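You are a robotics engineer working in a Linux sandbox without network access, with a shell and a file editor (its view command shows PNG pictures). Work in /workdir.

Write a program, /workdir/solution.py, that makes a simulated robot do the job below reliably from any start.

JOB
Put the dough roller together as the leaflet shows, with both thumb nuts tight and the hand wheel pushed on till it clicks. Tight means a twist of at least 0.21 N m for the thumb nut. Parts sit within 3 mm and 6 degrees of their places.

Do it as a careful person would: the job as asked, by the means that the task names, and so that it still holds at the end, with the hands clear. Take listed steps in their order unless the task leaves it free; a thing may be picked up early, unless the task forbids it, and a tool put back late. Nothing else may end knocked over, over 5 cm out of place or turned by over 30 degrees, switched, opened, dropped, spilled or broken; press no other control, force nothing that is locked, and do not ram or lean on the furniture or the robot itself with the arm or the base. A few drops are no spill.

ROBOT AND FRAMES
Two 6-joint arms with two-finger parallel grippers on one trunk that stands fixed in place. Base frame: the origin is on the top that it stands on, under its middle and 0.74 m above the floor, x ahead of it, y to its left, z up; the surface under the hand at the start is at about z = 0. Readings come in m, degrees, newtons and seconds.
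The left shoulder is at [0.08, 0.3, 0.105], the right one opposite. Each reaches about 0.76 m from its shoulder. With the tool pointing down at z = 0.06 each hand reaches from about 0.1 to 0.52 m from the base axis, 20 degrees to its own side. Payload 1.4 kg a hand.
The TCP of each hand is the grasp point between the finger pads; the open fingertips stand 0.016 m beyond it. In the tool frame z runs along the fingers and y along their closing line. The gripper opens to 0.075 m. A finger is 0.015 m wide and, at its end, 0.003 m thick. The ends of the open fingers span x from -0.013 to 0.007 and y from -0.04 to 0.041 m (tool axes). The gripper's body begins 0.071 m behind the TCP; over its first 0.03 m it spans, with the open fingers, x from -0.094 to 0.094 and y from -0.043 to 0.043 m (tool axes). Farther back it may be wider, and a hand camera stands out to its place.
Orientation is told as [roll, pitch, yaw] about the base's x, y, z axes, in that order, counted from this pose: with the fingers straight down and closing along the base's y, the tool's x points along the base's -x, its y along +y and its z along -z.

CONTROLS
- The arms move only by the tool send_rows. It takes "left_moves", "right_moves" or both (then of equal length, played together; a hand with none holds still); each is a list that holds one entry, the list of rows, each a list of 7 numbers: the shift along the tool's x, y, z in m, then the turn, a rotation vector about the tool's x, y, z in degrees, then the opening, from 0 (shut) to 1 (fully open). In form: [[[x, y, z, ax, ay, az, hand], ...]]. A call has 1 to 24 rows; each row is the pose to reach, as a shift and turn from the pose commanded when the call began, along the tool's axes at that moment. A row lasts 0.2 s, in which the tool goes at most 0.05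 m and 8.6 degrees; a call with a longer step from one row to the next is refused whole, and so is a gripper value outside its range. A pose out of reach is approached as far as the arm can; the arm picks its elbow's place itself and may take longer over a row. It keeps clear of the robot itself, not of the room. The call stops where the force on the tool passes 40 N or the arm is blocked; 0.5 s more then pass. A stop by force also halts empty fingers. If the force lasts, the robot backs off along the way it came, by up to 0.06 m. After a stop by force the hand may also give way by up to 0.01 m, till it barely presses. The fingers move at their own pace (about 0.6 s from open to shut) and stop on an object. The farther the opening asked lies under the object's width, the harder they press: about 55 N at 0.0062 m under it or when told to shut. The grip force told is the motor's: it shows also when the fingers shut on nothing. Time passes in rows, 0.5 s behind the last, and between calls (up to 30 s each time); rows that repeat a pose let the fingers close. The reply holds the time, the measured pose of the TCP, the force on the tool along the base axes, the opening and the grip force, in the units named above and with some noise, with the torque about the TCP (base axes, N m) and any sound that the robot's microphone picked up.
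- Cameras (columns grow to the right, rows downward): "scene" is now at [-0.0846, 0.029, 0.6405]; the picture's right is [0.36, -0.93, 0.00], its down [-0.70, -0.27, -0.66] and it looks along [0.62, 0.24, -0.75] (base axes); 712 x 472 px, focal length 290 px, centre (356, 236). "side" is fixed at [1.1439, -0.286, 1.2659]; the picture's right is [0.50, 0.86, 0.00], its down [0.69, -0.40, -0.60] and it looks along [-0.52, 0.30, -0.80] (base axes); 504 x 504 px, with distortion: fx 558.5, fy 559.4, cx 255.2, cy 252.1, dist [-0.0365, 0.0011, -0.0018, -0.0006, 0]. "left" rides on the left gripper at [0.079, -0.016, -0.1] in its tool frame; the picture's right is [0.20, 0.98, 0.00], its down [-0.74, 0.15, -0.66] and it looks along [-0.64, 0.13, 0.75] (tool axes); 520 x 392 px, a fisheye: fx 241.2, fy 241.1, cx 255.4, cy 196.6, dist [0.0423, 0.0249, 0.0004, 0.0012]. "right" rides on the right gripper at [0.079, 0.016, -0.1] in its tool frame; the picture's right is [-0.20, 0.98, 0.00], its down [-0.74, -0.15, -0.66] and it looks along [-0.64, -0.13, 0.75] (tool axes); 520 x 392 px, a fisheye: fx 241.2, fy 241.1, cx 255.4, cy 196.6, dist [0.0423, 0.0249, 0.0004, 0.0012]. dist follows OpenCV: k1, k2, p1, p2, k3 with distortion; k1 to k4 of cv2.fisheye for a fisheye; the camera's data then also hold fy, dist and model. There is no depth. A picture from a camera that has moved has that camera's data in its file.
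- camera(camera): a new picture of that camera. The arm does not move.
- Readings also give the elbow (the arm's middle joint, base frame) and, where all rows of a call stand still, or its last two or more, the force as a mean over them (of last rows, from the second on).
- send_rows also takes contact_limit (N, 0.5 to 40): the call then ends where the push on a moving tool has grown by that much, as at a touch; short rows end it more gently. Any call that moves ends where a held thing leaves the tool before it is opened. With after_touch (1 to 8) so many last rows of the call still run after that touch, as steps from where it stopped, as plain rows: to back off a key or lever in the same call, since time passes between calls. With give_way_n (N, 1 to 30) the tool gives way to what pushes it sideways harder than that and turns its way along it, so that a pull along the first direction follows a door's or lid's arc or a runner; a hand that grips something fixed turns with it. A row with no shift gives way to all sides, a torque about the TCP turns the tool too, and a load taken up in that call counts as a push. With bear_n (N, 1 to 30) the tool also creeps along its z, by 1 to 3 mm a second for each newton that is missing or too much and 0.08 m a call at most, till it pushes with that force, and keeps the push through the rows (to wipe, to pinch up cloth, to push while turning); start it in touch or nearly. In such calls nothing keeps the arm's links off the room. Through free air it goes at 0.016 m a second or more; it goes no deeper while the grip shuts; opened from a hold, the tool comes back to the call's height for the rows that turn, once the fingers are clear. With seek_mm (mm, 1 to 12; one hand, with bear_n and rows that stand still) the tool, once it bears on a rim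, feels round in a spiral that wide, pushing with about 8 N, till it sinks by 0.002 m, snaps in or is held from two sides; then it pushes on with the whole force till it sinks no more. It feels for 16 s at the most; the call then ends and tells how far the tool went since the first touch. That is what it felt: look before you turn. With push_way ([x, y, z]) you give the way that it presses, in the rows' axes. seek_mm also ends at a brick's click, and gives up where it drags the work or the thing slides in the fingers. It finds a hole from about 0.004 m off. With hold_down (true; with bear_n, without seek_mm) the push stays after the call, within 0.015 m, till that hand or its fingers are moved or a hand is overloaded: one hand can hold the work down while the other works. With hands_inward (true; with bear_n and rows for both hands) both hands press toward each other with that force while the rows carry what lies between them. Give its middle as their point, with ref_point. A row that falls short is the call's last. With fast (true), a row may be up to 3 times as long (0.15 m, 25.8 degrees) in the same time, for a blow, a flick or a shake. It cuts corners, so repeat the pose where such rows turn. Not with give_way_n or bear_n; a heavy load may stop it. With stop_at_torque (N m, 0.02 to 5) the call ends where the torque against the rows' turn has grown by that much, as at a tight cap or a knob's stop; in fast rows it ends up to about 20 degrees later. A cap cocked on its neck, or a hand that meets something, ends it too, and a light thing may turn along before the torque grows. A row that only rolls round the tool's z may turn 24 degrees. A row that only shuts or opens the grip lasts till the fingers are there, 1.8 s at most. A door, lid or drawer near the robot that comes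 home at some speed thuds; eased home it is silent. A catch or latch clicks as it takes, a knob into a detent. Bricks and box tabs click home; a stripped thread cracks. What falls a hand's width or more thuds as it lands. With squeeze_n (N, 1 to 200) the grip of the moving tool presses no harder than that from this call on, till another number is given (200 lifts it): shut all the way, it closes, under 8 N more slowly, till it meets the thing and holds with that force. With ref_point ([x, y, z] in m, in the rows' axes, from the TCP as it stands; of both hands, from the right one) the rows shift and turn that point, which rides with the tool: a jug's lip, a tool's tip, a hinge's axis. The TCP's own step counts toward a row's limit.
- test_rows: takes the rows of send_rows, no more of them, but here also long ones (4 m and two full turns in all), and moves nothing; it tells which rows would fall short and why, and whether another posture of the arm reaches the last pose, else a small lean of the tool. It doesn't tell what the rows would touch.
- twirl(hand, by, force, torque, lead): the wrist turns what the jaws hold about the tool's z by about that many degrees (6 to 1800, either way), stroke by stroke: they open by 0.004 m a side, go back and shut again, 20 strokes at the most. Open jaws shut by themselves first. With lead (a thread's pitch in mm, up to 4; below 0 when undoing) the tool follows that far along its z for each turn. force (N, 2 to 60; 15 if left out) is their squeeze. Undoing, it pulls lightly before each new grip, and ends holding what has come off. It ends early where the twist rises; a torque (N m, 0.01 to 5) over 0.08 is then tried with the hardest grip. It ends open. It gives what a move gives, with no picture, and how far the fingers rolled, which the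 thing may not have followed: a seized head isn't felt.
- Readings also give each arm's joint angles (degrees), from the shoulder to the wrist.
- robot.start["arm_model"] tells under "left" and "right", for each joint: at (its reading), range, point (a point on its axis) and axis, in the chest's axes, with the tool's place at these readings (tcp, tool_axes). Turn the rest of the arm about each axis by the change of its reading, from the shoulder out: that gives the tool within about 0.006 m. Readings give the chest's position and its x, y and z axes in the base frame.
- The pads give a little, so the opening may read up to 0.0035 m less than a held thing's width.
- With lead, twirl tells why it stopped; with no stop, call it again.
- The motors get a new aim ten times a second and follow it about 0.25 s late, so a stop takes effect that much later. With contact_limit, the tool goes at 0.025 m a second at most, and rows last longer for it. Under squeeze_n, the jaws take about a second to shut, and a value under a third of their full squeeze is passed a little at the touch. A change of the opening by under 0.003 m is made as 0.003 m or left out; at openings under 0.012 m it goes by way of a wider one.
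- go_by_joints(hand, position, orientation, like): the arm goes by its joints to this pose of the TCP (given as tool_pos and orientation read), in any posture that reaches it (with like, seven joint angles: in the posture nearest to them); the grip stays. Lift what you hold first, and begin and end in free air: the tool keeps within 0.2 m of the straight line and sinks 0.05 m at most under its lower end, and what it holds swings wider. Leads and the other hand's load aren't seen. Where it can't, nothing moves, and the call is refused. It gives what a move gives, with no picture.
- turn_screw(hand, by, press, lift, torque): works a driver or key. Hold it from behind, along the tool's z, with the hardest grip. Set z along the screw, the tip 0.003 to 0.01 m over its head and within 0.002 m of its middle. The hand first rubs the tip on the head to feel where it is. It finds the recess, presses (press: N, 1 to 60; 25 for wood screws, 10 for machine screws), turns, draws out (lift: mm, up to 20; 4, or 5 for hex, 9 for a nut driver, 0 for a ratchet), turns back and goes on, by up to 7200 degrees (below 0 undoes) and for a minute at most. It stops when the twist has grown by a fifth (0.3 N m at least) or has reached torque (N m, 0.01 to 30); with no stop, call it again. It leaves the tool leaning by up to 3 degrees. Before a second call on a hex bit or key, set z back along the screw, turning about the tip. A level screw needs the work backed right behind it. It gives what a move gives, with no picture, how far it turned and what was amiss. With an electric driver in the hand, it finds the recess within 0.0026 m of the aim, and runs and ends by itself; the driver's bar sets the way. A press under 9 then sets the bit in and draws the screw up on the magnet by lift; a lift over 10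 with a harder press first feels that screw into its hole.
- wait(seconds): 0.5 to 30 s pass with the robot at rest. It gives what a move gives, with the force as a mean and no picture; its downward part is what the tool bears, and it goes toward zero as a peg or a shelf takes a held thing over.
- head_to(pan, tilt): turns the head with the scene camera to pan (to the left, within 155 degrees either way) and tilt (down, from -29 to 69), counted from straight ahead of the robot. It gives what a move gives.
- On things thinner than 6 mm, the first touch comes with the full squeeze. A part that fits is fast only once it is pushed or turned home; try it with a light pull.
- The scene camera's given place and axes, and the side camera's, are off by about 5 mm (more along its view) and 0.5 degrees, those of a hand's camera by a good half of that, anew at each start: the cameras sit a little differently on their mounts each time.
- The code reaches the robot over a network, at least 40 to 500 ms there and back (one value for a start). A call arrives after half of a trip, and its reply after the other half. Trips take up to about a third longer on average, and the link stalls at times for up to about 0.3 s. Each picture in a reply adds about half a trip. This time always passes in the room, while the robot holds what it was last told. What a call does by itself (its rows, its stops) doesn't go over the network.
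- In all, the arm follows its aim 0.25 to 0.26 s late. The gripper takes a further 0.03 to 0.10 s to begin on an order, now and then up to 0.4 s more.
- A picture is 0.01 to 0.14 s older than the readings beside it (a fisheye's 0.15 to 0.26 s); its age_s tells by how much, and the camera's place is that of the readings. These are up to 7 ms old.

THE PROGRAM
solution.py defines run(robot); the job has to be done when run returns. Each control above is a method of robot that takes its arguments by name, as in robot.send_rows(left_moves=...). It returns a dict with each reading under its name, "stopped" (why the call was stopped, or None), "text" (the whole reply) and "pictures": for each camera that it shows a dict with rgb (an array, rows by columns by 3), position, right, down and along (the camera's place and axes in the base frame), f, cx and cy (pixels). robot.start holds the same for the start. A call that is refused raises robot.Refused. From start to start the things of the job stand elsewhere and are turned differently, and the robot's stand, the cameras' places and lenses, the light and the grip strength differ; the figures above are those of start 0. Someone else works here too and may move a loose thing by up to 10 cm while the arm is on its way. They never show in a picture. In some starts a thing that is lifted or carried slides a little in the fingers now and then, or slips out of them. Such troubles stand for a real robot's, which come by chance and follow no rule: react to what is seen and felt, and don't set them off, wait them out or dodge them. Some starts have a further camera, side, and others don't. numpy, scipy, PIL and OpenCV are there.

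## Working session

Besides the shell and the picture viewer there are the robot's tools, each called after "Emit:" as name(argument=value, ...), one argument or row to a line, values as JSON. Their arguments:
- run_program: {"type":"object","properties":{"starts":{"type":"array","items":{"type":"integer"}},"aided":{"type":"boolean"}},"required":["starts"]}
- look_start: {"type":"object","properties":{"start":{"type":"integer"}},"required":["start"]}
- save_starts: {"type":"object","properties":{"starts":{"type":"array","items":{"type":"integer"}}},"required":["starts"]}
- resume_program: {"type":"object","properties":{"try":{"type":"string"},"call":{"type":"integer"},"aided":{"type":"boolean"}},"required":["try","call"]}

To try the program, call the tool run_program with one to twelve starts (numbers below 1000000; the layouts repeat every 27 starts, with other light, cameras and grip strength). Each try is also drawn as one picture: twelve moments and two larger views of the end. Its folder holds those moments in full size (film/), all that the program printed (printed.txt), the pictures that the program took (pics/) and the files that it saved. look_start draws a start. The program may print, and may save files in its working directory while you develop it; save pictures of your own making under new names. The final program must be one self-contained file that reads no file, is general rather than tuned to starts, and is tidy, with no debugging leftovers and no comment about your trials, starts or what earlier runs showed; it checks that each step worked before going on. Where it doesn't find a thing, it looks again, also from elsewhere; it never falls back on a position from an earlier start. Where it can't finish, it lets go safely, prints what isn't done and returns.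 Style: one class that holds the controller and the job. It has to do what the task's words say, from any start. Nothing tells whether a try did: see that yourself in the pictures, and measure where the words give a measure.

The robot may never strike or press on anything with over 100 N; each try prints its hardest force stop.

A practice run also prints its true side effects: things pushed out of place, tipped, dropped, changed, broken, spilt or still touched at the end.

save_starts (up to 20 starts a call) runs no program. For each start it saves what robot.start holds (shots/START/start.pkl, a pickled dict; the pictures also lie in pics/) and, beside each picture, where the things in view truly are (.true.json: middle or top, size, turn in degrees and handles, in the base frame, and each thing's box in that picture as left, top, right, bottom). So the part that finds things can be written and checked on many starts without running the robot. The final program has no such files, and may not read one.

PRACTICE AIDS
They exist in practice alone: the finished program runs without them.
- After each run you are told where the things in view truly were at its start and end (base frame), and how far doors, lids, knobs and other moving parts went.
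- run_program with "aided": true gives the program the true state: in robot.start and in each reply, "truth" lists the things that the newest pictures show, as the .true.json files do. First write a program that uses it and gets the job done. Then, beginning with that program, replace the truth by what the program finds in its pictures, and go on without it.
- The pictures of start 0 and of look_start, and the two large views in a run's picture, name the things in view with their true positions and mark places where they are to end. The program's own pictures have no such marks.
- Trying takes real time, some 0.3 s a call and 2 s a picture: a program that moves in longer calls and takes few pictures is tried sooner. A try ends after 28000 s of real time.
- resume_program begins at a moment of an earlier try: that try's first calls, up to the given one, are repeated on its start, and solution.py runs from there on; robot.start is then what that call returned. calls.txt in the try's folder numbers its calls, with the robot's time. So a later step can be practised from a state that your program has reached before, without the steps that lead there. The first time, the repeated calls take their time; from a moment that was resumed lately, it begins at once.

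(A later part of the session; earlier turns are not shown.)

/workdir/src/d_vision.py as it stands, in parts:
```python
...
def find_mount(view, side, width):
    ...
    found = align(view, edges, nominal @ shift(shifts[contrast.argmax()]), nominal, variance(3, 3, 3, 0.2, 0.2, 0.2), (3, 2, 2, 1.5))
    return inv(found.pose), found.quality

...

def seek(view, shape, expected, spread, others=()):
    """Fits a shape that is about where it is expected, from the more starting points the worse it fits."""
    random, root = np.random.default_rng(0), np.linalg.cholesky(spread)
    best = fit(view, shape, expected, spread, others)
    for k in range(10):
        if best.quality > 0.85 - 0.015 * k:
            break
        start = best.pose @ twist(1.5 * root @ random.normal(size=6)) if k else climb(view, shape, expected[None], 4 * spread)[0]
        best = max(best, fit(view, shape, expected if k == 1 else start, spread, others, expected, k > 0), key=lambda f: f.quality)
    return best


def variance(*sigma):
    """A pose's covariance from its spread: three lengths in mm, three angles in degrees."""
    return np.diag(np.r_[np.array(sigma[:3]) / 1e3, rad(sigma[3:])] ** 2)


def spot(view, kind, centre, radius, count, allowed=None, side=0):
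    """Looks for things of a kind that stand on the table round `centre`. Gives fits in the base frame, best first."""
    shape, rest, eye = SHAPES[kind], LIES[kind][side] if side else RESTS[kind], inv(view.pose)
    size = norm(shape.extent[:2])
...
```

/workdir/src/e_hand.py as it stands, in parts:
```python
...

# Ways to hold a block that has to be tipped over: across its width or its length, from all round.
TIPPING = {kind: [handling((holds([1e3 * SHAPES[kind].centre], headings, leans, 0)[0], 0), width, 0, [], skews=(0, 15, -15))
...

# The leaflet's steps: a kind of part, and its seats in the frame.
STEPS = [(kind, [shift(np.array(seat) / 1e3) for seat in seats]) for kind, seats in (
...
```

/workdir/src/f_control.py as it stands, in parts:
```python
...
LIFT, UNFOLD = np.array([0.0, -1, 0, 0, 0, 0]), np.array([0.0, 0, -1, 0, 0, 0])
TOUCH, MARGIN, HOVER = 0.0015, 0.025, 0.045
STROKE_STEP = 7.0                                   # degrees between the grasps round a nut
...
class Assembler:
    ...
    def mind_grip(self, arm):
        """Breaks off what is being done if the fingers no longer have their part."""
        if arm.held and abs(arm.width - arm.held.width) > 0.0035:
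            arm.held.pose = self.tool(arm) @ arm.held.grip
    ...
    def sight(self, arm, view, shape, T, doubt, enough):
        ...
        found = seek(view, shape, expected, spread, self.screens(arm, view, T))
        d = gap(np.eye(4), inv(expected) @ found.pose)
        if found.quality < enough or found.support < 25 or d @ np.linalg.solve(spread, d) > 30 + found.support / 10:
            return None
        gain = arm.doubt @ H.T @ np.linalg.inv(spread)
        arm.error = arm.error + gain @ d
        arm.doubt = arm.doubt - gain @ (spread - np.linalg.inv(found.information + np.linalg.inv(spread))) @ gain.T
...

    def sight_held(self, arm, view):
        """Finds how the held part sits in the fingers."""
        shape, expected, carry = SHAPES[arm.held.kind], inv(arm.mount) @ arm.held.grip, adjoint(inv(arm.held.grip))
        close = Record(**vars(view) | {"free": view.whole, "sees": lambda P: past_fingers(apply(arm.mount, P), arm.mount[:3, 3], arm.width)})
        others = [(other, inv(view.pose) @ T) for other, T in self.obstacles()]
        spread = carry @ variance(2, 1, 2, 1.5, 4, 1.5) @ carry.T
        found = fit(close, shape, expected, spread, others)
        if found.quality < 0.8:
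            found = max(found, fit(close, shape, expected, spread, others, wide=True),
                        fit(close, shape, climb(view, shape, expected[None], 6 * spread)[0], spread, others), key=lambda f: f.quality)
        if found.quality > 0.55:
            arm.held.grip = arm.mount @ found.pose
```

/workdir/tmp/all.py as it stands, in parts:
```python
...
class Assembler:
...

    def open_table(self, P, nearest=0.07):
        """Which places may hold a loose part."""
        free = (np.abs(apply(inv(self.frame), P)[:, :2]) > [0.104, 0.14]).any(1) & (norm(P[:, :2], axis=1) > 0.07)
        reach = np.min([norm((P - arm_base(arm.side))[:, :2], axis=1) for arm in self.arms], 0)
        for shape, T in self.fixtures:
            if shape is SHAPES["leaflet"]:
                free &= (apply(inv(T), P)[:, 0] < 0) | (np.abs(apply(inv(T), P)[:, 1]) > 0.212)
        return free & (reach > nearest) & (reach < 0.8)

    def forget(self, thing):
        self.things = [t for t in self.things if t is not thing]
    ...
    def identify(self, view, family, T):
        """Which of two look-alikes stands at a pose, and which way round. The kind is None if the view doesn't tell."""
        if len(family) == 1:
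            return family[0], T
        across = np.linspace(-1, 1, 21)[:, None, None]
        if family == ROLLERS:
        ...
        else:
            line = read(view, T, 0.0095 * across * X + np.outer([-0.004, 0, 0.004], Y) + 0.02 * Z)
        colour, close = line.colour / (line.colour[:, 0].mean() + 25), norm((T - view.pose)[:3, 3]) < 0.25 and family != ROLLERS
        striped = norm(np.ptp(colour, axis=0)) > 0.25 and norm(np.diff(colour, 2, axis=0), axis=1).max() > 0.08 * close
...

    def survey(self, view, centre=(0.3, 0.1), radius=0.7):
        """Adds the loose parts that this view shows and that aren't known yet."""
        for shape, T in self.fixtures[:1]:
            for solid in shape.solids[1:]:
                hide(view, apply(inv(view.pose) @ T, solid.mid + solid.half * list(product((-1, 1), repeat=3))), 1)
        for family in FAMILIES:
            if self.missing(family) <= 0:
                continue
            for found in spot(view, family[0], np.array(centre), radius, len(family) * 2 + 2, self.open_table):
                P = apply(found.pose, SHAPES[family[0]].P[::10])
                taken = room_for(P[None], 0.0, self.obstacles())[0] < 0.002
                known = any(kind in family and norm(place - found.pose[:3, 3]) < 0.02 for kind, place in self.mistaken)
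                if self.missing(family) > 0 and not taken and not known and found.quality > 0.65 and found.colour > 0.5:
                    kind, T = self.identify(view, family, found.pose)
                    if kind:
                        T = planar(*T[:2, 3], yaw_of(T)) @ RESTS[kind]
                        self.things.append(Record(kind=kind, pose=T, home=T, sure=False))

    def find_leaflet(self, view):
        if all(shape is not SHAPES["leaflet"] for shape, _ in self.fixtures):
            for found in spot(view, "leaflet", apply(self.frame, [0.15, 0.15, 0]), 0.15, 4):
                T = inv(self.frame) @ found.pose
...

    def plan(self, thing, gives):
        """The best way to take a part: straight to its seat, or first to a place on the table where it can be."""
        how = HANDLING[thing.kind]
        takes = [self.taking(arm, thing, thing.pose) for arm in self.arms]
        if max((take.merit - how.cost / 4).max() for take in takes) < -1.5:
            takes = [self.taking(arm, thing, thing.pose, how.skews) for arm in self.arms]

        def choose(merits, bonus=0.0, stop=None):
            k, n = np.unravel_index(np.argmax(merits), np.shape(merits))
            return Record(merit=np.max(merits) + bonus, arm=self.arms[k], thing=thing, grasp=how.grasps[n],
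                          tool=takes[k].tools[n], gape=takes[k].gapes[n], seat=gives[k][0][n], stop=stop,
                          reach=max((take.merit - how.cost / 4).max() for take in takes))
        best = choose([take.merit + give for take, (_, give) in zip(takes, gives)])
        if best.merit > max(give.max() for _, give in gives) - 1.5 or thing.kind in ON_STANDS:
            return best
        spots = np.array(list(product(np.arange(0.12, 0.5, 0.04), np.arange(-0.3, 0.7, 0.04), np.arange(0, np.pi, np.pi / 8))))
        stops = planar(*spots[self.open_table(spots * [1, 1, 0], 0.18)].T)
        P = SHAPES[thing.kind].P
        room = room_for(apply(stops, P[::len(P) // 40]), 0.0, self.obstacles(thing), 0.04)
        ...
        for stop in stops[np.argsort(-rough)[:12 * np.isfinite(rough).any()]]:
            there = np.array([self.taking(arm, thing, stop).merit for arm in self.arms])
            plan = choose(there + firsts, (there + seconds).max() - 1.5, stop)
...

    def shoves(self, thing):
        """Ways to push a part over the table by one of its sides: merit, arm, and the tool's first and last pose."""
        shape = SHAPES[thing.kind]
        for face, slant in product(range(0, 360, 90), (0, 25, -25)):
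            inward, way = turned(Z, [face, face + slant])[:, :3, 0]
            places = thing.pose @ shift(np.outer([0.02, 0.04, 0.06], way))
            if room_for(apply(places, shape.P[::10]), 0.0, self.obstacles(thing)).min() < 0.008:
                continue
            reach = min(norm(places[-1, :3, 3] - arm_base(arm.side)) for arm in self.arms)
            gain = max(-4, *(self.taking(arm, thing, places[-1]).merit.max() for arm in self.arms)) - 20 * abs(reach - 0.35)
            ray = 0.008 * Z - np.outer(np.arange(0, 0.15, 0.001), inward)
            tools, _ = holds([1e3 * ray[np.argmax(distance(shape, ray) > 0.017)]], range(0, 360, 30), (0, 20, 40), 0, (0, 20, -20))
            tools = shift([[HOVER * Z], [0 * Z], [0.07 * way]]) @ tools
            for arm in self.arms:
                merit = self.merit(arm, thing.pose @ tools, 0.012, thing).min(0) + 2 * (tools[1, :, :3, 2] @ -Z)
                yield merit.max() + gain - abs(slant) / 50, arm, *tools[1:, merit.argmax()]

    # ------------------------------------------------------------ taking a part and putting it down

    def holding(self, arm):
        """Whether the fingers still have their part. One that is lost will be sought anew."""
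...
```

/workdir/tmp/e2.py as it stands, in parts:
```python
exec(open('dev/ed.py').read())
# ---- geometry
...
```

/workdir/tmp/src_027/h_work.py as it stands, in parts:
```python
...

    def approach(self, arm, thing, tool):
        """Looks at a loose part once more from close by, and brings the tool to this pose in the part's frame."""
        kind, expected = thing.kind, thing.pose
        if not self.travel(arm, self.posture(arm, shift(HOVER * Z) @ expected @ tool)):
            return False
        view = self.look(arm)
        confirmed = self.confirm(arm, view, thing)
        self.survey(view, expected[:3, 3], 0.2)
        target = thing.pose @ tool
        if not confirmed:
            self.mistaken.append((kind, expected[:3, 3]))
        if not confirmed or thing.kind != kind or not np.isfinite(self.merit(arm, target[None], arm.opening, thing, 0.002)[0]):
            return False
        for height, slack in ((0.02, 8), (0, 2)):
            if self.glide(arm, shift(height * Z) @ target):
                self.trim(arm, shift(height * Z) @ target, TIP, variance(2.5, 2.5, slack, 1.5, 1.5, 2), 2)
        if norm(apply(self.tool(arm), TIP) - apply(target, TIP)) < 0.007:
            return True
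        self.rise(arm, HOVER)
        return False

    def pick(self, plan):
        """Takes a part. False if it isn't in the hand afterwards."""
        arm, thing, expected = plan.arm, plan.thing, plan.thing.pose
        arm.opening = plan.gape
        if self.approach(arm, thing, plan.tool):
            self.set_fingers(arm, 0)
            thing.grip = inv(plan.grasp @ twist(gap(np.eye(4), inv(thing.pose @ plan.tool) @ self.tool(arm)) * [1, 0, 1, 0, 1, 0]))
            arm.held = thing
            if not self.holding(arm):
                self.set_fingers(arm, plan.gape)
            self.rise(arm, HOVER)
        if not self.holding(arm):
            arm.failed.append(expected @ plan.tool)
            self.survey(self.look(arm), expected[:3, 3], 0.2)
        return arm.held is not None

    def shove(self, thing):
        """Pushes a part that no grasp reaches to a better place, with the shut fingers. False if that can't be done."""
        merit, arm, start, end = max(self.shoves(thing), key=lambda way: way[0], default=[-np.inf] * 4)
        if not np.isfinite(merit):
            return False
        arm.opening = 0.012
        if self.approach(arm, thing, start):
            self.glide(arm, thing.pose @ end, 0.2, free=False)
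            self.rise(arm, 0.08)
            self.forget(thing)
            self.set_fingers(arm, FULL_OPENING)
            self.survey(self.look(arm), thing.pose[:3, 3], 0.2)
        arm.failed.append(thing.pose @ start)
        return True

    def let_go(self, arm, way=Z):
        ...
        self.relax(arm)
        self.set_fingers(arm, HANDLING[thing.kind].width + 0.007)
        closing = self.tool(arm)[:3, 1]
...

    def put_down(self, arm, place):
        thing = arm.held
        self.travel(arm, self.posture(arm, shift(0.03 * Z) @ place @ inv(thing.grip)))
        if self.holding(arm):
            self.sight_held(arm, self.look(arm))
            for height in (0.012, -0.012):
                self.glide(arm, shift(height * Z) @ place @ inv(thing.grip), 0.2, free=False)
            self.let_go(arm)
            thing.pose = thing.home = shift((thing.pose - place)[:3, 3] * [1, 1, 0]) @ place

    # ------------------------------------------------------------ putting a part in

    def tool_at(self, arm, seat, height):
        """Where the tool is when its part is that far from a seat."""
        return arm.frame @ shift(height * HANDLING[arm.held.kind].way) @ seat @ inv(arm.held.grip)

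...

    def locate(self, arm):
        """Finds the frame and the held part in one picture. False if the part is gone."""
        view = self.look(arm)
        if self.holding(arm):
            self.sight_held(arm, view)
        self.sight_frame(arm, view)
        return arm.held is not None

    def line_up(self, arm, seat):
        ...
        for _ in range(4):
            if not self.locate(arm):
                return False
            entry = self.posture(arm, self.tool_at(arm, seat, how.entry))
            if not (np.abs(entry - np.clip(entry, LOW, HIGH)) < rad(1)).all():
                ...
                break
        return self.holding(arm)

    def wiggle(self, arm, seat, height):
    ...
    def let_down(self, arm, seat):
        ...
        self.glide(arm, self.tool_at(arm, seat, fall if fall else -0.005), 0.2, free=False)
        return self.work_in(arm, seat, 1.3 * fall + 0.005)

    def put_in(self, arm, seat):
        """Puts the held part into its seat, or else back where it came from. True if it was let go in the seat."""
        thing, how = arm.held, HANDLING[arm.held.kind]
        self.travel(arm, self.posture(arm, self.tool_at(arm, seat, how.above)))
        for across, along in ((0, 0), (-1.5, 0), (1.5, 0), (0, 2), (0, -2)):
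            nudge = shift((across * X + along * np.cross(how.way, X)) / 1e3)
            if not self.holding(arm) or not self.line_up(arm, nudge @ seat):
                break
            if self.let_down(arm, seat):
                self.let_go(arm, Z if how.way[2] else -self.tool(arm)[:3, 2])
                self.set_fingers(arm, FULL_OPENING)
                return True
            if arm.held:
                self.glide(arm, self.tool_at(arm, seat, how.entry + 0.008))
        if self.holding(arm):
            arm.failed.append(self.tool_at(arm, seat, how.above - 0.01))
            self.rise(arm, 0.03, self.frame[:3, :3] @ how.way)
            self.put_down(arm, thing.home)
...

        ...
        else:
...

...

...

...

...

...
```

```bash
cd /workdir && cat > tmp/e3.py <<'E'
exec(open('dev/ed.py').read())
s=open('src/d_vision.py').read();a=s.index('def seek(');b=s.index('def variance(')
open('src/d_vision.py','w').write(s[:a]+'''def seek(view, shape, expected, spread, others=()):
    """Fits a shape that is about where it is expected, from the more starting points the worse it fits.

    An unlikely pose loses some of its quality."""
    random, root, best = np.random.default_rng(0), np.linalg.cholesky(spread), Record(quality=-1)
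    for k in range(11):
        if k == 1:
            start = climb(view, shape, expected[None], 4 * spread)[0]
        else:
            start = expected if k < 3 else best.pose @ twist(1.5 * root @ random.normal(size=6))
        found = fit(view, shape, start, spread, others, expected, wide=k > 1)
        d = gap(np.eye(4), inv(expected) @ found.pose)
        found.quality -= 0.2 - 8 / (40 + d @ np.linalg.solve(spread, d))
        best = max(best, found, key=lambda f: f.quality)
        if best.quality > 0.8 - 0.015 * k:
            break
    return best


'''+s[b:])
sub('f','''        d = gap(np.eye(4), inv(expected) @ found.pose)
        if found.quality < enough or found.support < 25 or d @ np.linalg.solve(spread, d) > 30 + found.support / 10:
''','''        if found.quality < enough or found.support < 25:
''')
sub('f','arm.error + gain @ d','arm.error + gain @ gap(np.eye(4), inv(expected) @ found.pose)')
method('f','sight_held','''
    def sight_held(self, arm, view):
        """Finds how the held part sits in the fingers."""
        close = Record(**vars(view) | {"free": view.whole, "sees": lambda P: past_fingers(apply(arm.mount, P), arm.mount[:3, 3], arm.width)})
        others, carry = [(other, inv(view.pose) @ T) for other, T in self.obstacles()], adjoint(inv(arm.held.grip))
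        found = seek(close, SHAPES[arm.held.kind], inv(arm.mount) @ arm.held.grip, carry @ variance(2.5, 1, 2.5, 1.5, 4, 1.5) @ carry.T, others)
        if found.quality > 0.53:
            arm.held.grip = arm.mount @ found.pose

    def outlook(self, arm, tools, point, thing):
        """How steeply the hand's camera looks down on a point from each tool pose: a sine, or -1 if something is in between."""
        rays = (tools @ arm.mount)[:, :3, 3] - point
        clear = past_fingers(apply(inv(tools), point[None])[:, 0], arm.mount[:3, 3], FULL_OPENING)
        for shape, T in self.obstacles(thing):
            clear &= ray_hits(shape, apply(inv(T), point), rays @ T[:3, :3]).min(1) > 1
        return np.where(clear, unit(rays)[:, 2], -1)

    def look_at(self, thing):
        """Takes a hand to where its camera has a good view of a thing's place. Gives that arm."""
        point = apply(thing.pose, SHAPES[thing.kind].centre) + 0.015 * Z
        tools, merits = shift(point) @ VANTAGES, []
        for arm in self.arms:
            outlook = 5 * self.outlook(arm, tools, point, thing) - 15 * norm((tools @ arm.mount)[:, :3, 3] - point, axis=1)
            few = np.argsort(-outlook - self.ease(arm, tools))[:300]
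            merit = outlook[few] + self.merit(arm, tools[few], FULL_OPENING, None, -0.012)
            merits.append((merit.max(), arm, tools[few[merit.argmax()]]))
        merit, arm, tool = max(merits, key=lambda way: way[0])
        if np.isfinite(merit):
            arm.opening = FULL_OPENING
            self.travel(arm, self.posture(arm, tool))
            arm.failed.append(tool)
        return arm
''')
sub('e','# Ways to hold a block that','''VANTAGES = holds([(x, y, z) for x, y in ((0, 0), (-50, 0), (0, 50), (0, -50), (50, 0)) for z in (55, 85, 120)],
                 range(0, 360, 30), (-20, 0, 20, 40), (0, 25, -25, 45, -45))[0]

# Ways to hold a block that''')
# ---- job
method('g','open_table','''
    def open_table(self, P, nearest=0.07):
        """Which places may hold a further loose part."""
        free = room_for(P[:, None] * [1, 1, 0] + (0.012 if self.untidy else 0.004) * Z, 0.0, self.obstacles()) > 0
        reach = np.min([norm((P - arm_base(arm.side))[:, :2], axis=1) for arm in self.arms], 0)
        for shape, T in self.fixtures:
            if shape is SHAPES["leaflet"]:
                free &= (apply(inv(T), P)[:, 0] < 0) | (np.abs(apply(inv(T), P)[:, 1]) > 0.212)
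        return free & (reach > nearest) & (reach < 0.8)
''')
sub('g','''        if len(family) == 1:
            return family[0], T
''','''        if len(family) == 1 or abs(T[2, 2]) < 0.7:
            return family[0], T
''')
sub('g','''        else:
            line = read(view, T, 0.0095''','''        else:
            T = T if T[2, 2] > 0 else T @ FLIPS[family[0]]
            line = read(view, T, 0.0095''')
method('g','survey','''
    def survey(self, view, centre=(0.3, 0.1), radius=0.7):
        """Adds the loose parts that this view shows and that aren't known yet."""
        for shape, T in self.fixtures[:1]:
            for solid in shape.solids[1:]:
                hide(view, apply(inv(view.pose) @ T, solid.mid + solid.half * list(product((-1, 1), repeat=3))), 1)
        for family in FAMILIES:
            if self.missing(family) <= 0:
                continue
            fallen = self.untidy and family[0] in BLOCKS
            for found in (spot_fallen if fallen else spot)(view, family[0], np.array(centre), radius, len(family) * 2 + 2, self.open_table):
                sight = (view.pose - found.pose)[:3, 3]
                close = norm(sight) < 0.24 and unit(sight)[2] > 0.7
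                taken = room_for(apply(found.pose, SHAPES[family[0]].P[::10])[None], 0.0, self.obstacles())[0] < 0.002 - 0.01 * self.untidy
                known = not close and any(kind in family and norm(place - found.pose[:3, 3]) < 0.025 for kind, place in self.mistaken)
                if self.missing(family) > 0 and not taken and not known and found.quality > 0.65 and found.colour > 0.5:
                    kind, T = self.identify(view, family, found.pose)
                    if kind:
                        T = T if fallen else planar(*T[:2, 3], yaw_of(T)) @ RESTS[kind]
                        self.things.append(Record(kind=kind, pose=T, home=None, sure=close or kind not in BLOCKS))
''')
method('g','confirm','''
    def hunt(self, thing):
        """Looks from close by for a part that is no longer where it was."""
        thing.pose = shift(-thing.pose[2, 3] * Z) @ thing.pose
        for _ in range(3):
            if self.missing(family_of(thing.kind)) > 0:
                self.survey(self.look(self.look_at(thing)), thing.pose[:3, 3], 0.22)

    def confirm(self, arm, thing):
        """Finds a loose part anew with a hand's camera; it may have been moved, or mistaken."""
        view, shape, level = self.look(arm), SHAPES[thing.kind], np.kron(np.eye(2), thing.pose[:3, :3].T)
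        tilt = 0.04 / shape.extent.max()
        seen = self.sight(arm, view, shape, thing.pose, level @ variance(7, 7, 1, tilt, tilt, 5) @ level.T, 0.65 if thing.kind in BLOCKS else 0.58)
        self.forget(thing)
        if seen is None:
            self.mistaken.append((thing.kind, thing.pose[:3, 3]))
            return False
        thing.pose = seen
        if not thing.sure:
            kind, thing.pose = self.identify(view, family_of(thing.kind), seen)
            thing.kind, thing.sure = kind or thing.kind, True
        self.things.append(thing)
        return True
''')
sub('e','# The leaflet\'s steps','''
def family_of(kind):
    return next(family for family in FAMILIES if kind in family)


# The leaflet's steps''')
method('g','taking','''
    def taking(self, arm, thing, how, T, skews=((0, 0),)):
        """For each grasp of a part that stands at T: its merit, the tool's pose in the part's frame, and the opening."""
        tips, shape, ways = shift(apply(how.grasps, TIP[None])[:, 0]), SHAPES[thing.kind], []
        for skew, tilt in skews:
            tools = tips @ pose(rot(rad(skew) * T[2, :3]) @ rot(rad(tilt) * X)) @ inv(tips) @ how.grasps
            gape = min(how.width + 0.016 + 0.0004 * abs(skew), FULL_OPENING)
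            merit = sum(self.merit(arm, shift(rise * Z) @ T @ tools, gape, thing) for rise in (0, HOVER)) / 2
            ways.append((merit - np.hypot(skew, 1.5 * tilt) / 15, tools, gape))
        merit, tools, gapes = map(np.array, zip(*ways))
        tools, hand = tools[merit.argmax(0), np.arange(len(tips))], hand_balls(arm.side, how.width + 0.016)
        clash = room_for(apply(how.grasps, hand[:, :3]), hand[:, 3], [(shape, np.eye(4))]) < 0.004
        blind = ramp(self.outlook(arm, shift(HOVER * Z) @ T @ tools, apply(T, tips[0, :3, 3]), thing), 0.6, -1)
        return Record(merit=np.where(clash, -np.inf, merit.max(0) - 1.5 * blind), tools=tools, gapes=gapes[merit.argmax(0)])
''')
sub('g','''    def plan(self, thing, gives):
        """The best way to take a part: straight to its seat, or first to a place on the table where it can be."""
        how = HANDLING[thing.kind]
        takes = [self.taking(arm, thing, thing.pose) for arm in self.arms]
''','''    def tipping(self, arm, thing, how):
        """For each grasp of a fallen block, the best way to lay it down a quarter turn nearer to upright, and its merit."""
        P = PLACES[self.open_table(PLACES, 0.18)]
        room = room_for(P[:, None], 0.0, self.obstacles(thing), 0.12)
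        place = P[np.argmax(room - 0.4 * np.abs(norm(P - arm_base(arm.side), axis=1) - 0.3))]
        lies = LIES[thing.kind][1:] if thing.pose[2, 2] < -0.5 else LIES[thing.kind][:1]
        stops = (shift(place) @ HEADINGS[:, None] @ lies).reshape(-1, 4, 4)
        merit = self.merit(arm, stops[:, None] @ how.grasps, how.width + 0.016, thing)
        merit += np.where(how.grasps[:, 2, 2] < -0.6, merit, -np.inf).max(1, keepdims=True)
        return stops[merit.argmax(0)], merit.max(0)

    def plan(self, thing, how, gives):
        """The best way to take a part: straight to its goal, or first to a place on the table from where it can be."""
        takes = [self.taking(arm, thing, how, thing.pose) for arm in self.arms]
''')
sub('g','self.taking(arm, thing, thing.pose, how.skews)','self.taking(arm, thing, how, thing.pose, how.skews)')
sub('g','self.taking(arm, thing, stop)','self.taking(arm, thing, how, stop)')
sub('g','thing=thing, grasp=how.grasps[n],','thing=thing, grasp=how.grasps[n], width=how.width,')
sub('g','seat=gives[k][0][n], stop=stop,','goal=gives[k][0][n] if stop is None else stop,\n                          last=stop is None and how is HANDLING[thing.kind],')
sub('g','thing.kind in ON_STANDS','thing.kind in STANDS')
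sub('g','''        spots = np.array(list(product(np.arange(0.12, 0.5, 0.04), np.arange(-0.3, 0.7, 0.04), np.arange(0, np.pi, np.pi / 8))))
        stops = planar(*spots[self.open_table(spots * [1, 1, 0], 0.18)].T)
''','''        headings = HEADINGS[:8] if how is HANDLING[thing.kind] else HEADINGS
        stops = (shift(PLACES[self.open_table(PLACES, 0.18), None]) @ headings).reshape(-1, 4, 4) @ lie_of(thing)
''')
sub('e','VANTAGES = ','''PLACES, HEADINGS = np.array(list(product(np.arange(0.12, 0.5, 0.04), np.arange(-0.3, 0.7, 0.04), [0]))), turned(Z, np.arange(16) * 22.5)
VANTAGES = ''')
sub('e','''def family_of(kind):''','''def lie_of(thing):
    """The way of resting on the table that is nearest to how a thing lies."""
    if thing.kind not in BLOCKS:
        return RESTS[thing.kind]
    return max(*LIES[thing.kind], FLIPS[thing.kind], key=lambda lie: lie[2, :3] @ thing.pose[2, :3])


def family_of(kind):''')
method('g','shoves','''
    def shoves(self, thing):
        """Ways to push a part over the table by one of its sides: merit, arm, and the tool's first and last pose."""
        shape, lie = SHAPES[thing.kind], lie_of(thing)
        how = HANDLING[thing.kind] if lie[2, 2] > 0.5 else TIPPING[thing.kind][round(abs(lie[2, 1]))]
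        ground = thing.pose @ inv(lie)
        for face, slant in product(range(0, 360, 90), (0, 25, -25)):
            inward, way = turned(Z, [face, face + slant])[:, :3, 0]
            places = ground @ shift(np.outer([0.02, 0.04, 0.06], way)) @ lie
            if room_for(apply(places, shape.P[::10]), 0.0, self.obstacles(thing)).min() < 0.008:
                continue
            reach = min(norm(places[-1, :3, 3] - arm_base(arm.side)) for arm in self.arms)
            gain = max(-4, *(self.taking(arm, thing, how, places[-1]).merit.max() for arm in self.arms)) - 20 * abs(reach - 0.35)
            ray = 0.008 * Z - np.outer(np.arange(0, 0.15, 0.001), inward)
            beside = ray[np.argmax(distance(shape, apply(inv(lie), ray)) > 0.017)]
            tools = ground @ shift([[HOVER * Z], [0 * Z], [0.07 * way]]) @ holds([1e3 * beside], range(0, 360, 30), (0, 20, 40), 0, (0, 20, -20))[0]
            for arm in self.arms:
                merit = self.merit(arm, tools, 0.012, thing).min(0) + 2 * (tools[1, :, :3, 2] @ -Z)
                yield merit.max() + gain - abs(slant) / 50, arm, *inv(thing.pose) @ tools[1:, merit.argmax()]
''')
# ---- work
method('h','holding','')
method('h','approach','''
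    def approach(self, arm, thing, tool):
        """Looks at a loose part once more from close by, and brings the tool to this pose in the part's frame."""
        if not self.travel(arm, self.posture(arm, shift(HOVER * Z) @ thing.pose @ tool)) or not self.confirm(arm, thing):
            return False
        target = thing.pose @ tool
        if not np.isfinite(self.merit(arm, target[None], arm.opening, thing, 0.002)[0]):
            return False
        for height, slack in ((0.02, 8), (0, 2)):
            if self.glide(arm, shift(height * Z) @ target):
                self.trim(arm, shift(height * Z) @ target, TIP, variance(2.5, 2.5, slack, 1.5, 1.5, 2), 2)
        if norm(apply(self.tool(arm), TIP) - apply(target, TIP)) < 0.007:
            return True
        self.rise(arm, HOVER)
        return False
''')
method('h','pick','''
    def pick(self, plan):
        """Takes a part. False if the hand didn't get to it."""
        arm, thing = plan.arm, plan.thing
        arm.opening = plan.gape
        arm.failed.append(thing.pose @ plan.tool)
        if not self.approach(arm, thing, plan.tool):
            return False
        self.set_fingers(arm, 0)
        if abs(arm.width - plan.width) > GRIP_PLAY:
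            self.set_fingers(arm, max(arm.width + 0.008, plan.gape))
        if thing.kind in STANDS and thing.home is None:
            self.fixtures.append((SHAPES[STANDS[thing.kind]], thing.pose))
        if not self.on_frame(thing):
            thing.home = thing.pose
        thing.grip = inv(plan.grasp @ twist(gap(np.eye(4), inv(thing.pose @ plan.tool) @ self.tool(arm)) * [1, 0, 1, 0, 1, 0]))
        arm.held, thing.width = thing, plan.width
        self.rise(arm, HOVER)
        arm.failed.pop()
        return True
''')
sub('f','abs(arm.width - arm.held.width) > 0.0035','abs(arm.width - arm.held.width) > GRIP_PLAY')
sub('f','TOUCH, MARGIN, HOVER = 0.0015, 0.025, 0.045','TOUCH, GRIP_PLAY, MARGIN, HOVER = 0.0015, 0.0035, 0.025, 0.045')
method('h','shove','''
    def shove(self, thing):
        """Pushes a part that no grasp reaches to a better place, with the shut fingers. False if that can't be done."""
        merit, arm, start, end = max(self.shoves(thing), key=lambda way: way[0], default=[-np.inf] * 4)
        if not np.isfinite(merit):
            return False
        arm.opening = 0.012
        arm.failed.append(thing.pose @ start)
        if self.approach(arm, thing, start):
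            self.glide(arm, thing.pose @ end, 0.2, free=False)
            self.rise(arm, 0.06)
            self.forget(thing)
            thing.pose = thing.pose @ end @ inv(start)
        return True
''')
sub('h','HANDLING[thing.kind].width + 0.007','thing.width + 0.007')
method('h','put_down','''
    def put_down(self, arm, place):
        """Sets the held part on the table: at this place, or where it came from if the arm doesn't get there."""
        thing = arm.held
        for place in (place, thing.home):
            if self.travel(arm, self.posture(arm, shift(0.03 * Z) @ place @ inv(thing.grip))):
                break
            arm.failed.append(place @ inv(thing.grip))
        self.sight_held(arm, self.look(arm))
        for height in (0.012, -0.008):
            self.glide(arm, shift(height * Z) @ place @ inv(thing.grip), 0.2, free=height > 0)
        self.let_go(arm)
        thing.pose = shift((thing.pose - place)[:3, 3] * [1, 1, 0]) @ place
''')
method('h','locate','''
    def locate(self, arm):
        """Finds the held part and the frame in one picture."""
        view = self.look(arm)
        self.sight_held(arm, view)
        self.sight_frame(arm, view)
''')
sub('h','''            if not self.locate(arm):
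                return False
''','''            self.locate(arm)
''',2)
sub('h','''                break
        return self.holding(arm)''','''                break
        return True''')
sub('h','        return self.work_in(arm, seat, 1.3 * fall + 0.005)','        return self.work_in(arm, seat, 1.3 * fall + 0.005) or self.held_offset(arm, seat)[0] < how.entry - 0.015')
method('h','put_in','''
    def put_in(self, arm, seat):
        """Puts the held part into its seat, or else back where it came from. True if it was let go in the seat."""
        how = HANDLING[arm.held.kind]
        if self.travel(arm, self.posture(arm, self.tool_at(arm, seat, how.above))):
            for across, along in ((0, 0), (-1.5, 0), (1.5, 0), (0, 2), (0, -2)):
                if not self.line_up(arm, shift((across * X + along * np.cross(how.way, X)) / 1e3) @ seat):
                    break
                if self.let_down(arm, seat):
                    self.let_go(arm, Z if how.way[2] else -self.tool(arm)[:3, 2])
                    self.set_fingers(arm, FULL_OPENING)
                    return True
                self.glide(arm, self.tool_at(arm, seat, how.entry + 0.008))
            self.rise(arm, 0.03, self.frame[:3, :3] @ how.way)
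        arm.failed.append(self.tool_at(arm, seat, how.above - 0.01))
        self.put_down(arm, arm.held.home)
        return False
''')
sub('h','spread = variance(*(0.6 + 2.4 * np.abs(way @ seat[:3, :3])), 2, 2, 1)','spread = variance(*(0.8 + 2.2 * np.abs(way @ seat[:3, :3])), 2, 2, 1)')
method('h','check','''
    def check(self, arm, thing, seat):
        """Whether a part that was let go rests where it should. If it sticks on its way there, it is pushed home."""
        how, T = HANDLING[thing.kind], None
        for count in range(4):
            T = self.inspect(self.look_at(thing) if count else arm, thing, seat, np.arange(how.loose, how.entry + 0.006, 0.006))
            if T is None:
                continue
            thing.pose, (height, beside) = self.frame @ T, self.offset(thing.kind, seat, T)
            if height < how.loose + 0.004 and beside < 0.004:
                thing.pose = self.frame @ shift((T - seat)[:3, 3] * [1, 1, 0]) @ seat
                self.fitted.append(thing)
                self.forget(thing)
                return True
            if count in (1, 2) and beside < 0.004:
                shape, end = SHAPES[thing.kind], max(how.ends, key=lambda end: T[:3, :3] @ end @ how.way)
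                face = 0.009 if thing.kind == "wheel" else (shape.centre + shape.extent)[2]
                self.push(thing, apply(T, 0.55 * end) + face * how.way, [8, 14])
        if T is None:
            self.forget(thing)
        return False
''')
method('h','push_on','''
    def push(self, thing, point, forces):
        """Pushes a part along its way in, with the fingertips on either side of a point (in the frame), till it clicks."""
        way, slants = HANDLING[thing.kind].way, range(-40, 41, 10)
        R = rot(np.cross(Z, way) * np.pi / 2) @ Rotation.from_euler("XYZ", list(product(slants, slants, range(0, 360, 30))), True).as_matrix() @ DOWN
        tools = pose(R, point - R @ [0.001, 0, 0.016])
        merit = [np.minimum(self.merit(arm, self.frame @ shift(0.004 * way) @ tools, 0.022, None), self.merit(arm, self.frame @ shift(0.05 * way) @ tools, 0.022, None))
                 - 30 * (1 + R[:, :, 2] @ way) for arm in self.arms]
        if not np.isfinite(np.max(merit)):
            return
        k, n = np.unravel_index(np.argmax(merit), np.shape(merit))
        arm, (away, near, nearer, beyond) = self.arms[k], self.frame @ shift(np.outer([0.05, 0.03, 0.02, -0.005], way)) @ tools[n]
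        arm.opening = 0.022
        arm.failed.append(beyond)
        if self.travel(arm, self.posture(arm, away)):
            for tool in (near, nearer):
                self.sight_frame(arm, self.look(arm))
                self.glide(arm, tool)
                self.trim(arm, tool, TIP, variance(*(1.5 + 1.5 * np.abs(way)), 3, 3, 3))
            self.glide(arm, beyond, 0.15, free=False)
            for force in forces:
                if not self.snapped:
                    self.press(arm, -force * self.frame[:3, :3] @ way)
            self.rise(arm, 0.05, self.frame[:3, :3] @ way)

    def push_on(self, wheel, seat):
        """Pushes the wheel along its shaft till it clicks."""
        for _ in range(4):
            if not self.snapped:
                self.push(wheel, seat[:3, 3] - 0.009 * Y, range(8, 37, 4))
        if not self.snapped:
            raise RuntimeError("the wheel didn't click")
''')
sub('h','arm.mount, arm.frame = find_mount(view_of(pictures[arm.name]), arm.side, arm.width)[0], self.frame','arm.mount = find_mount(view_of(pictures[arm.name]), arm.side, arm.width)')
sub('d','    return inv(found.pose), found.quality','    return inv(found.pose)')
method('h','candidates','''
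    def on_frame(self, thing):
        return thing.pose[2, 3] > 0.045 and (np.abs((inv(self.frame) @ thing.pose)[:2, 3]) < [0.1, 0.17]).all() and thing.home is not None

    def loose(self, kind):
        """The loose parts that will do as this kind, each in that kind's frame; those that lie best come first."""
        things = [t for t in self.things if t.kind == kind or {t.kind, kind} == set(BUSHES)]
        for thing in things:
            if thing.kind != kind:
                thing.kind, thing.pose = kind, thing.pose @ FLIPS[kind]
        ranks = [round(t.pose[2, 2] - 0.3) + 3 * self.on_frame(t) for t in things]
        return [thing for thing, rank in zip(things, ranks) if rank == max(ranks)]

    def candidates(self, kind):
        """The parts to choose from. They are sought if none is known, and looked at from close by if in doubt."""
        searches = 0
        for _ in range(20):
            things = self.loose(kind)
            upright = bool(things) and things[0].pose[2, 2] > 0.8
            doubtful = [t for t in (things if upright else self.things) if t.kind == kind and not t.sure]
            if doubtful:
                if not self.confirm(self.look_at(doubtful[0]), doubtful[0]):
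                    self.hunt(doubtful[0])
            elif not upright and self.missing(family_of(kind)) > 0 and searches < 3:
                self.search(family_of(kind))
                searches, self.untidy, self.mistaken = searches + 1, self.untidy or searches > 0, self.mistaken * (searches != 1)
            else:
                break
        if not self.loose(kind):
            raise RuntimeError(f"no {kind} was found")
        return self.loose(kind)

    def choose(self, kind, seat):
        """The best next move toward getting a part into a seat."""
        things = self.candidates(kind)
        if things[0].pose[2, 2] > 0.8 or kind not in BLOCKS:
            gives = [self.giving(arm, things[0], seat) for arm in self.arms]
            plans = [self.plan(thing, HANDLING[kind], gives) for thing in things]
        else:
            plans = [self.plan(thing, how, [self.tipping(arm, thing, how) for arm in self.arms]) for thing in things for how in TIPPING[kind]]
        return max(plans, key=lambda plan: (plan.merit, plan.reach))

    def carry_out(self, plan):
        """True if the plan's part is in its seat afterwards."""
        arm, thing = plan.arm, plan.thing
        if plan.reach < -2.5 and thing.kind not in STANDS and not self.on_frame(thing) and self.shove(thing):
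            return False
        if not np.isfinite(plan.merit):
            raise RuntimeError(f"the {thing.kind} can't be reached")
        if not self.pick(plan):
            return False
        if plan.last:
            return self.put_in(arm, plan.goal) and self.check(arm, thing, plan.goal)
        self.put_down(arm, plan.goal)
        thing.sure = thing.pose[2, :3] @ thing.home[2, :3] > 0.9
        return False
''')
method('h','fit_part','''
    def fit_part(self, kind, seat):
        """Gets a part of this kind into a seat, trying anew after whatever goes amiss."""
        self.snapped = False
        for arm in self.arms:
            arm.failed = []
        for _ in range(20):
            plan, known = self.choose(kind, seat), len(self.things)
            try:
                if self.carry_out(plan):
                    return plan.thing
            except InterruptedError:
                self.rise(plan.arm, 0.02)
                if plan.last and self.offset(kind, plan.goal, inv(self.frame) @ plan.thing.pose)[1] < 0.005 and self.check(plan.arm, plan.thing, plan.goal):
                    return plan.thing
            if len(self.things) < known:
                self.hunt(plan.thing)
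        raise RuntimeError(f"the {kind} couldn't be put in")
''')
sub('h','''            if self.holding(arm):
                self.put_down(arm, arm.held.pose)
''','''            if arm.held:
                with suppress(InterruptedError):
                    self.put_down(arm, arm.held.home)
''')
sub('h','''                undone.pop(0)
''','''                self.built = joined(self.built, SHAPES[kind], (inv(self.frame) @ thing.pose)[:3, 3])
                undone.pop(0)
''')
s=open('src/h_work.py').read();open('src/h_work.py','w').write(s.replace('arm.frame','self.frame'))
E
python3 tmp/e3.py && grep -n "holding\|UNMODELLED\|ON_STANDS" src/*; python3 -c "
exec(open('dev/lib.py').read());print(LIES['bearing'][:,2],len(VANTAGES))"
```

```text
Traceback (most recent call last):
  File "<string>", line 2, in <module>
    exec(open('dev/lib.py').read());print(LIES['bearing'][:,2],len(VANTAGES))
    ~~~~^^^^^^^^^^^^^^^^^^^^^^^^^^^
  File "<string>", line 3, in <module>
  File "/workdir/tmp/all.py", line 794, in <module>
    VANTAGES = holds([(x, y, z) for x, y in ((0, 0), (-50, 0), (0, 50), (0, -50), (50, 0)) for z in (55, 85, 120)],
               ~~~~~^^^^^^^^^^^^^^^^^^^^^^^^^^^^^^^^^^^^^^^^^^^^^^^^^^^^^^^^^^^^^^^^^^^^^^^^^^^^^^^^^^^^^^^^^^^^^^^
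  File "/workdir/tmp/all.py", line 753, in holds
    return pose(R, rows[:, :3] / 1e3 - R @ tip), ((rows[:, 4] - best_lean) / 50) ** 2 + (rows[:, 5] / 40) ** 2 + (rows[:, 1] / 45) ** 2
                                                   ~~~~~~~~~~~^~~~~~~~~~~
ValueError: operands could not be broadcast together with shapes (720,) (5,) 
```

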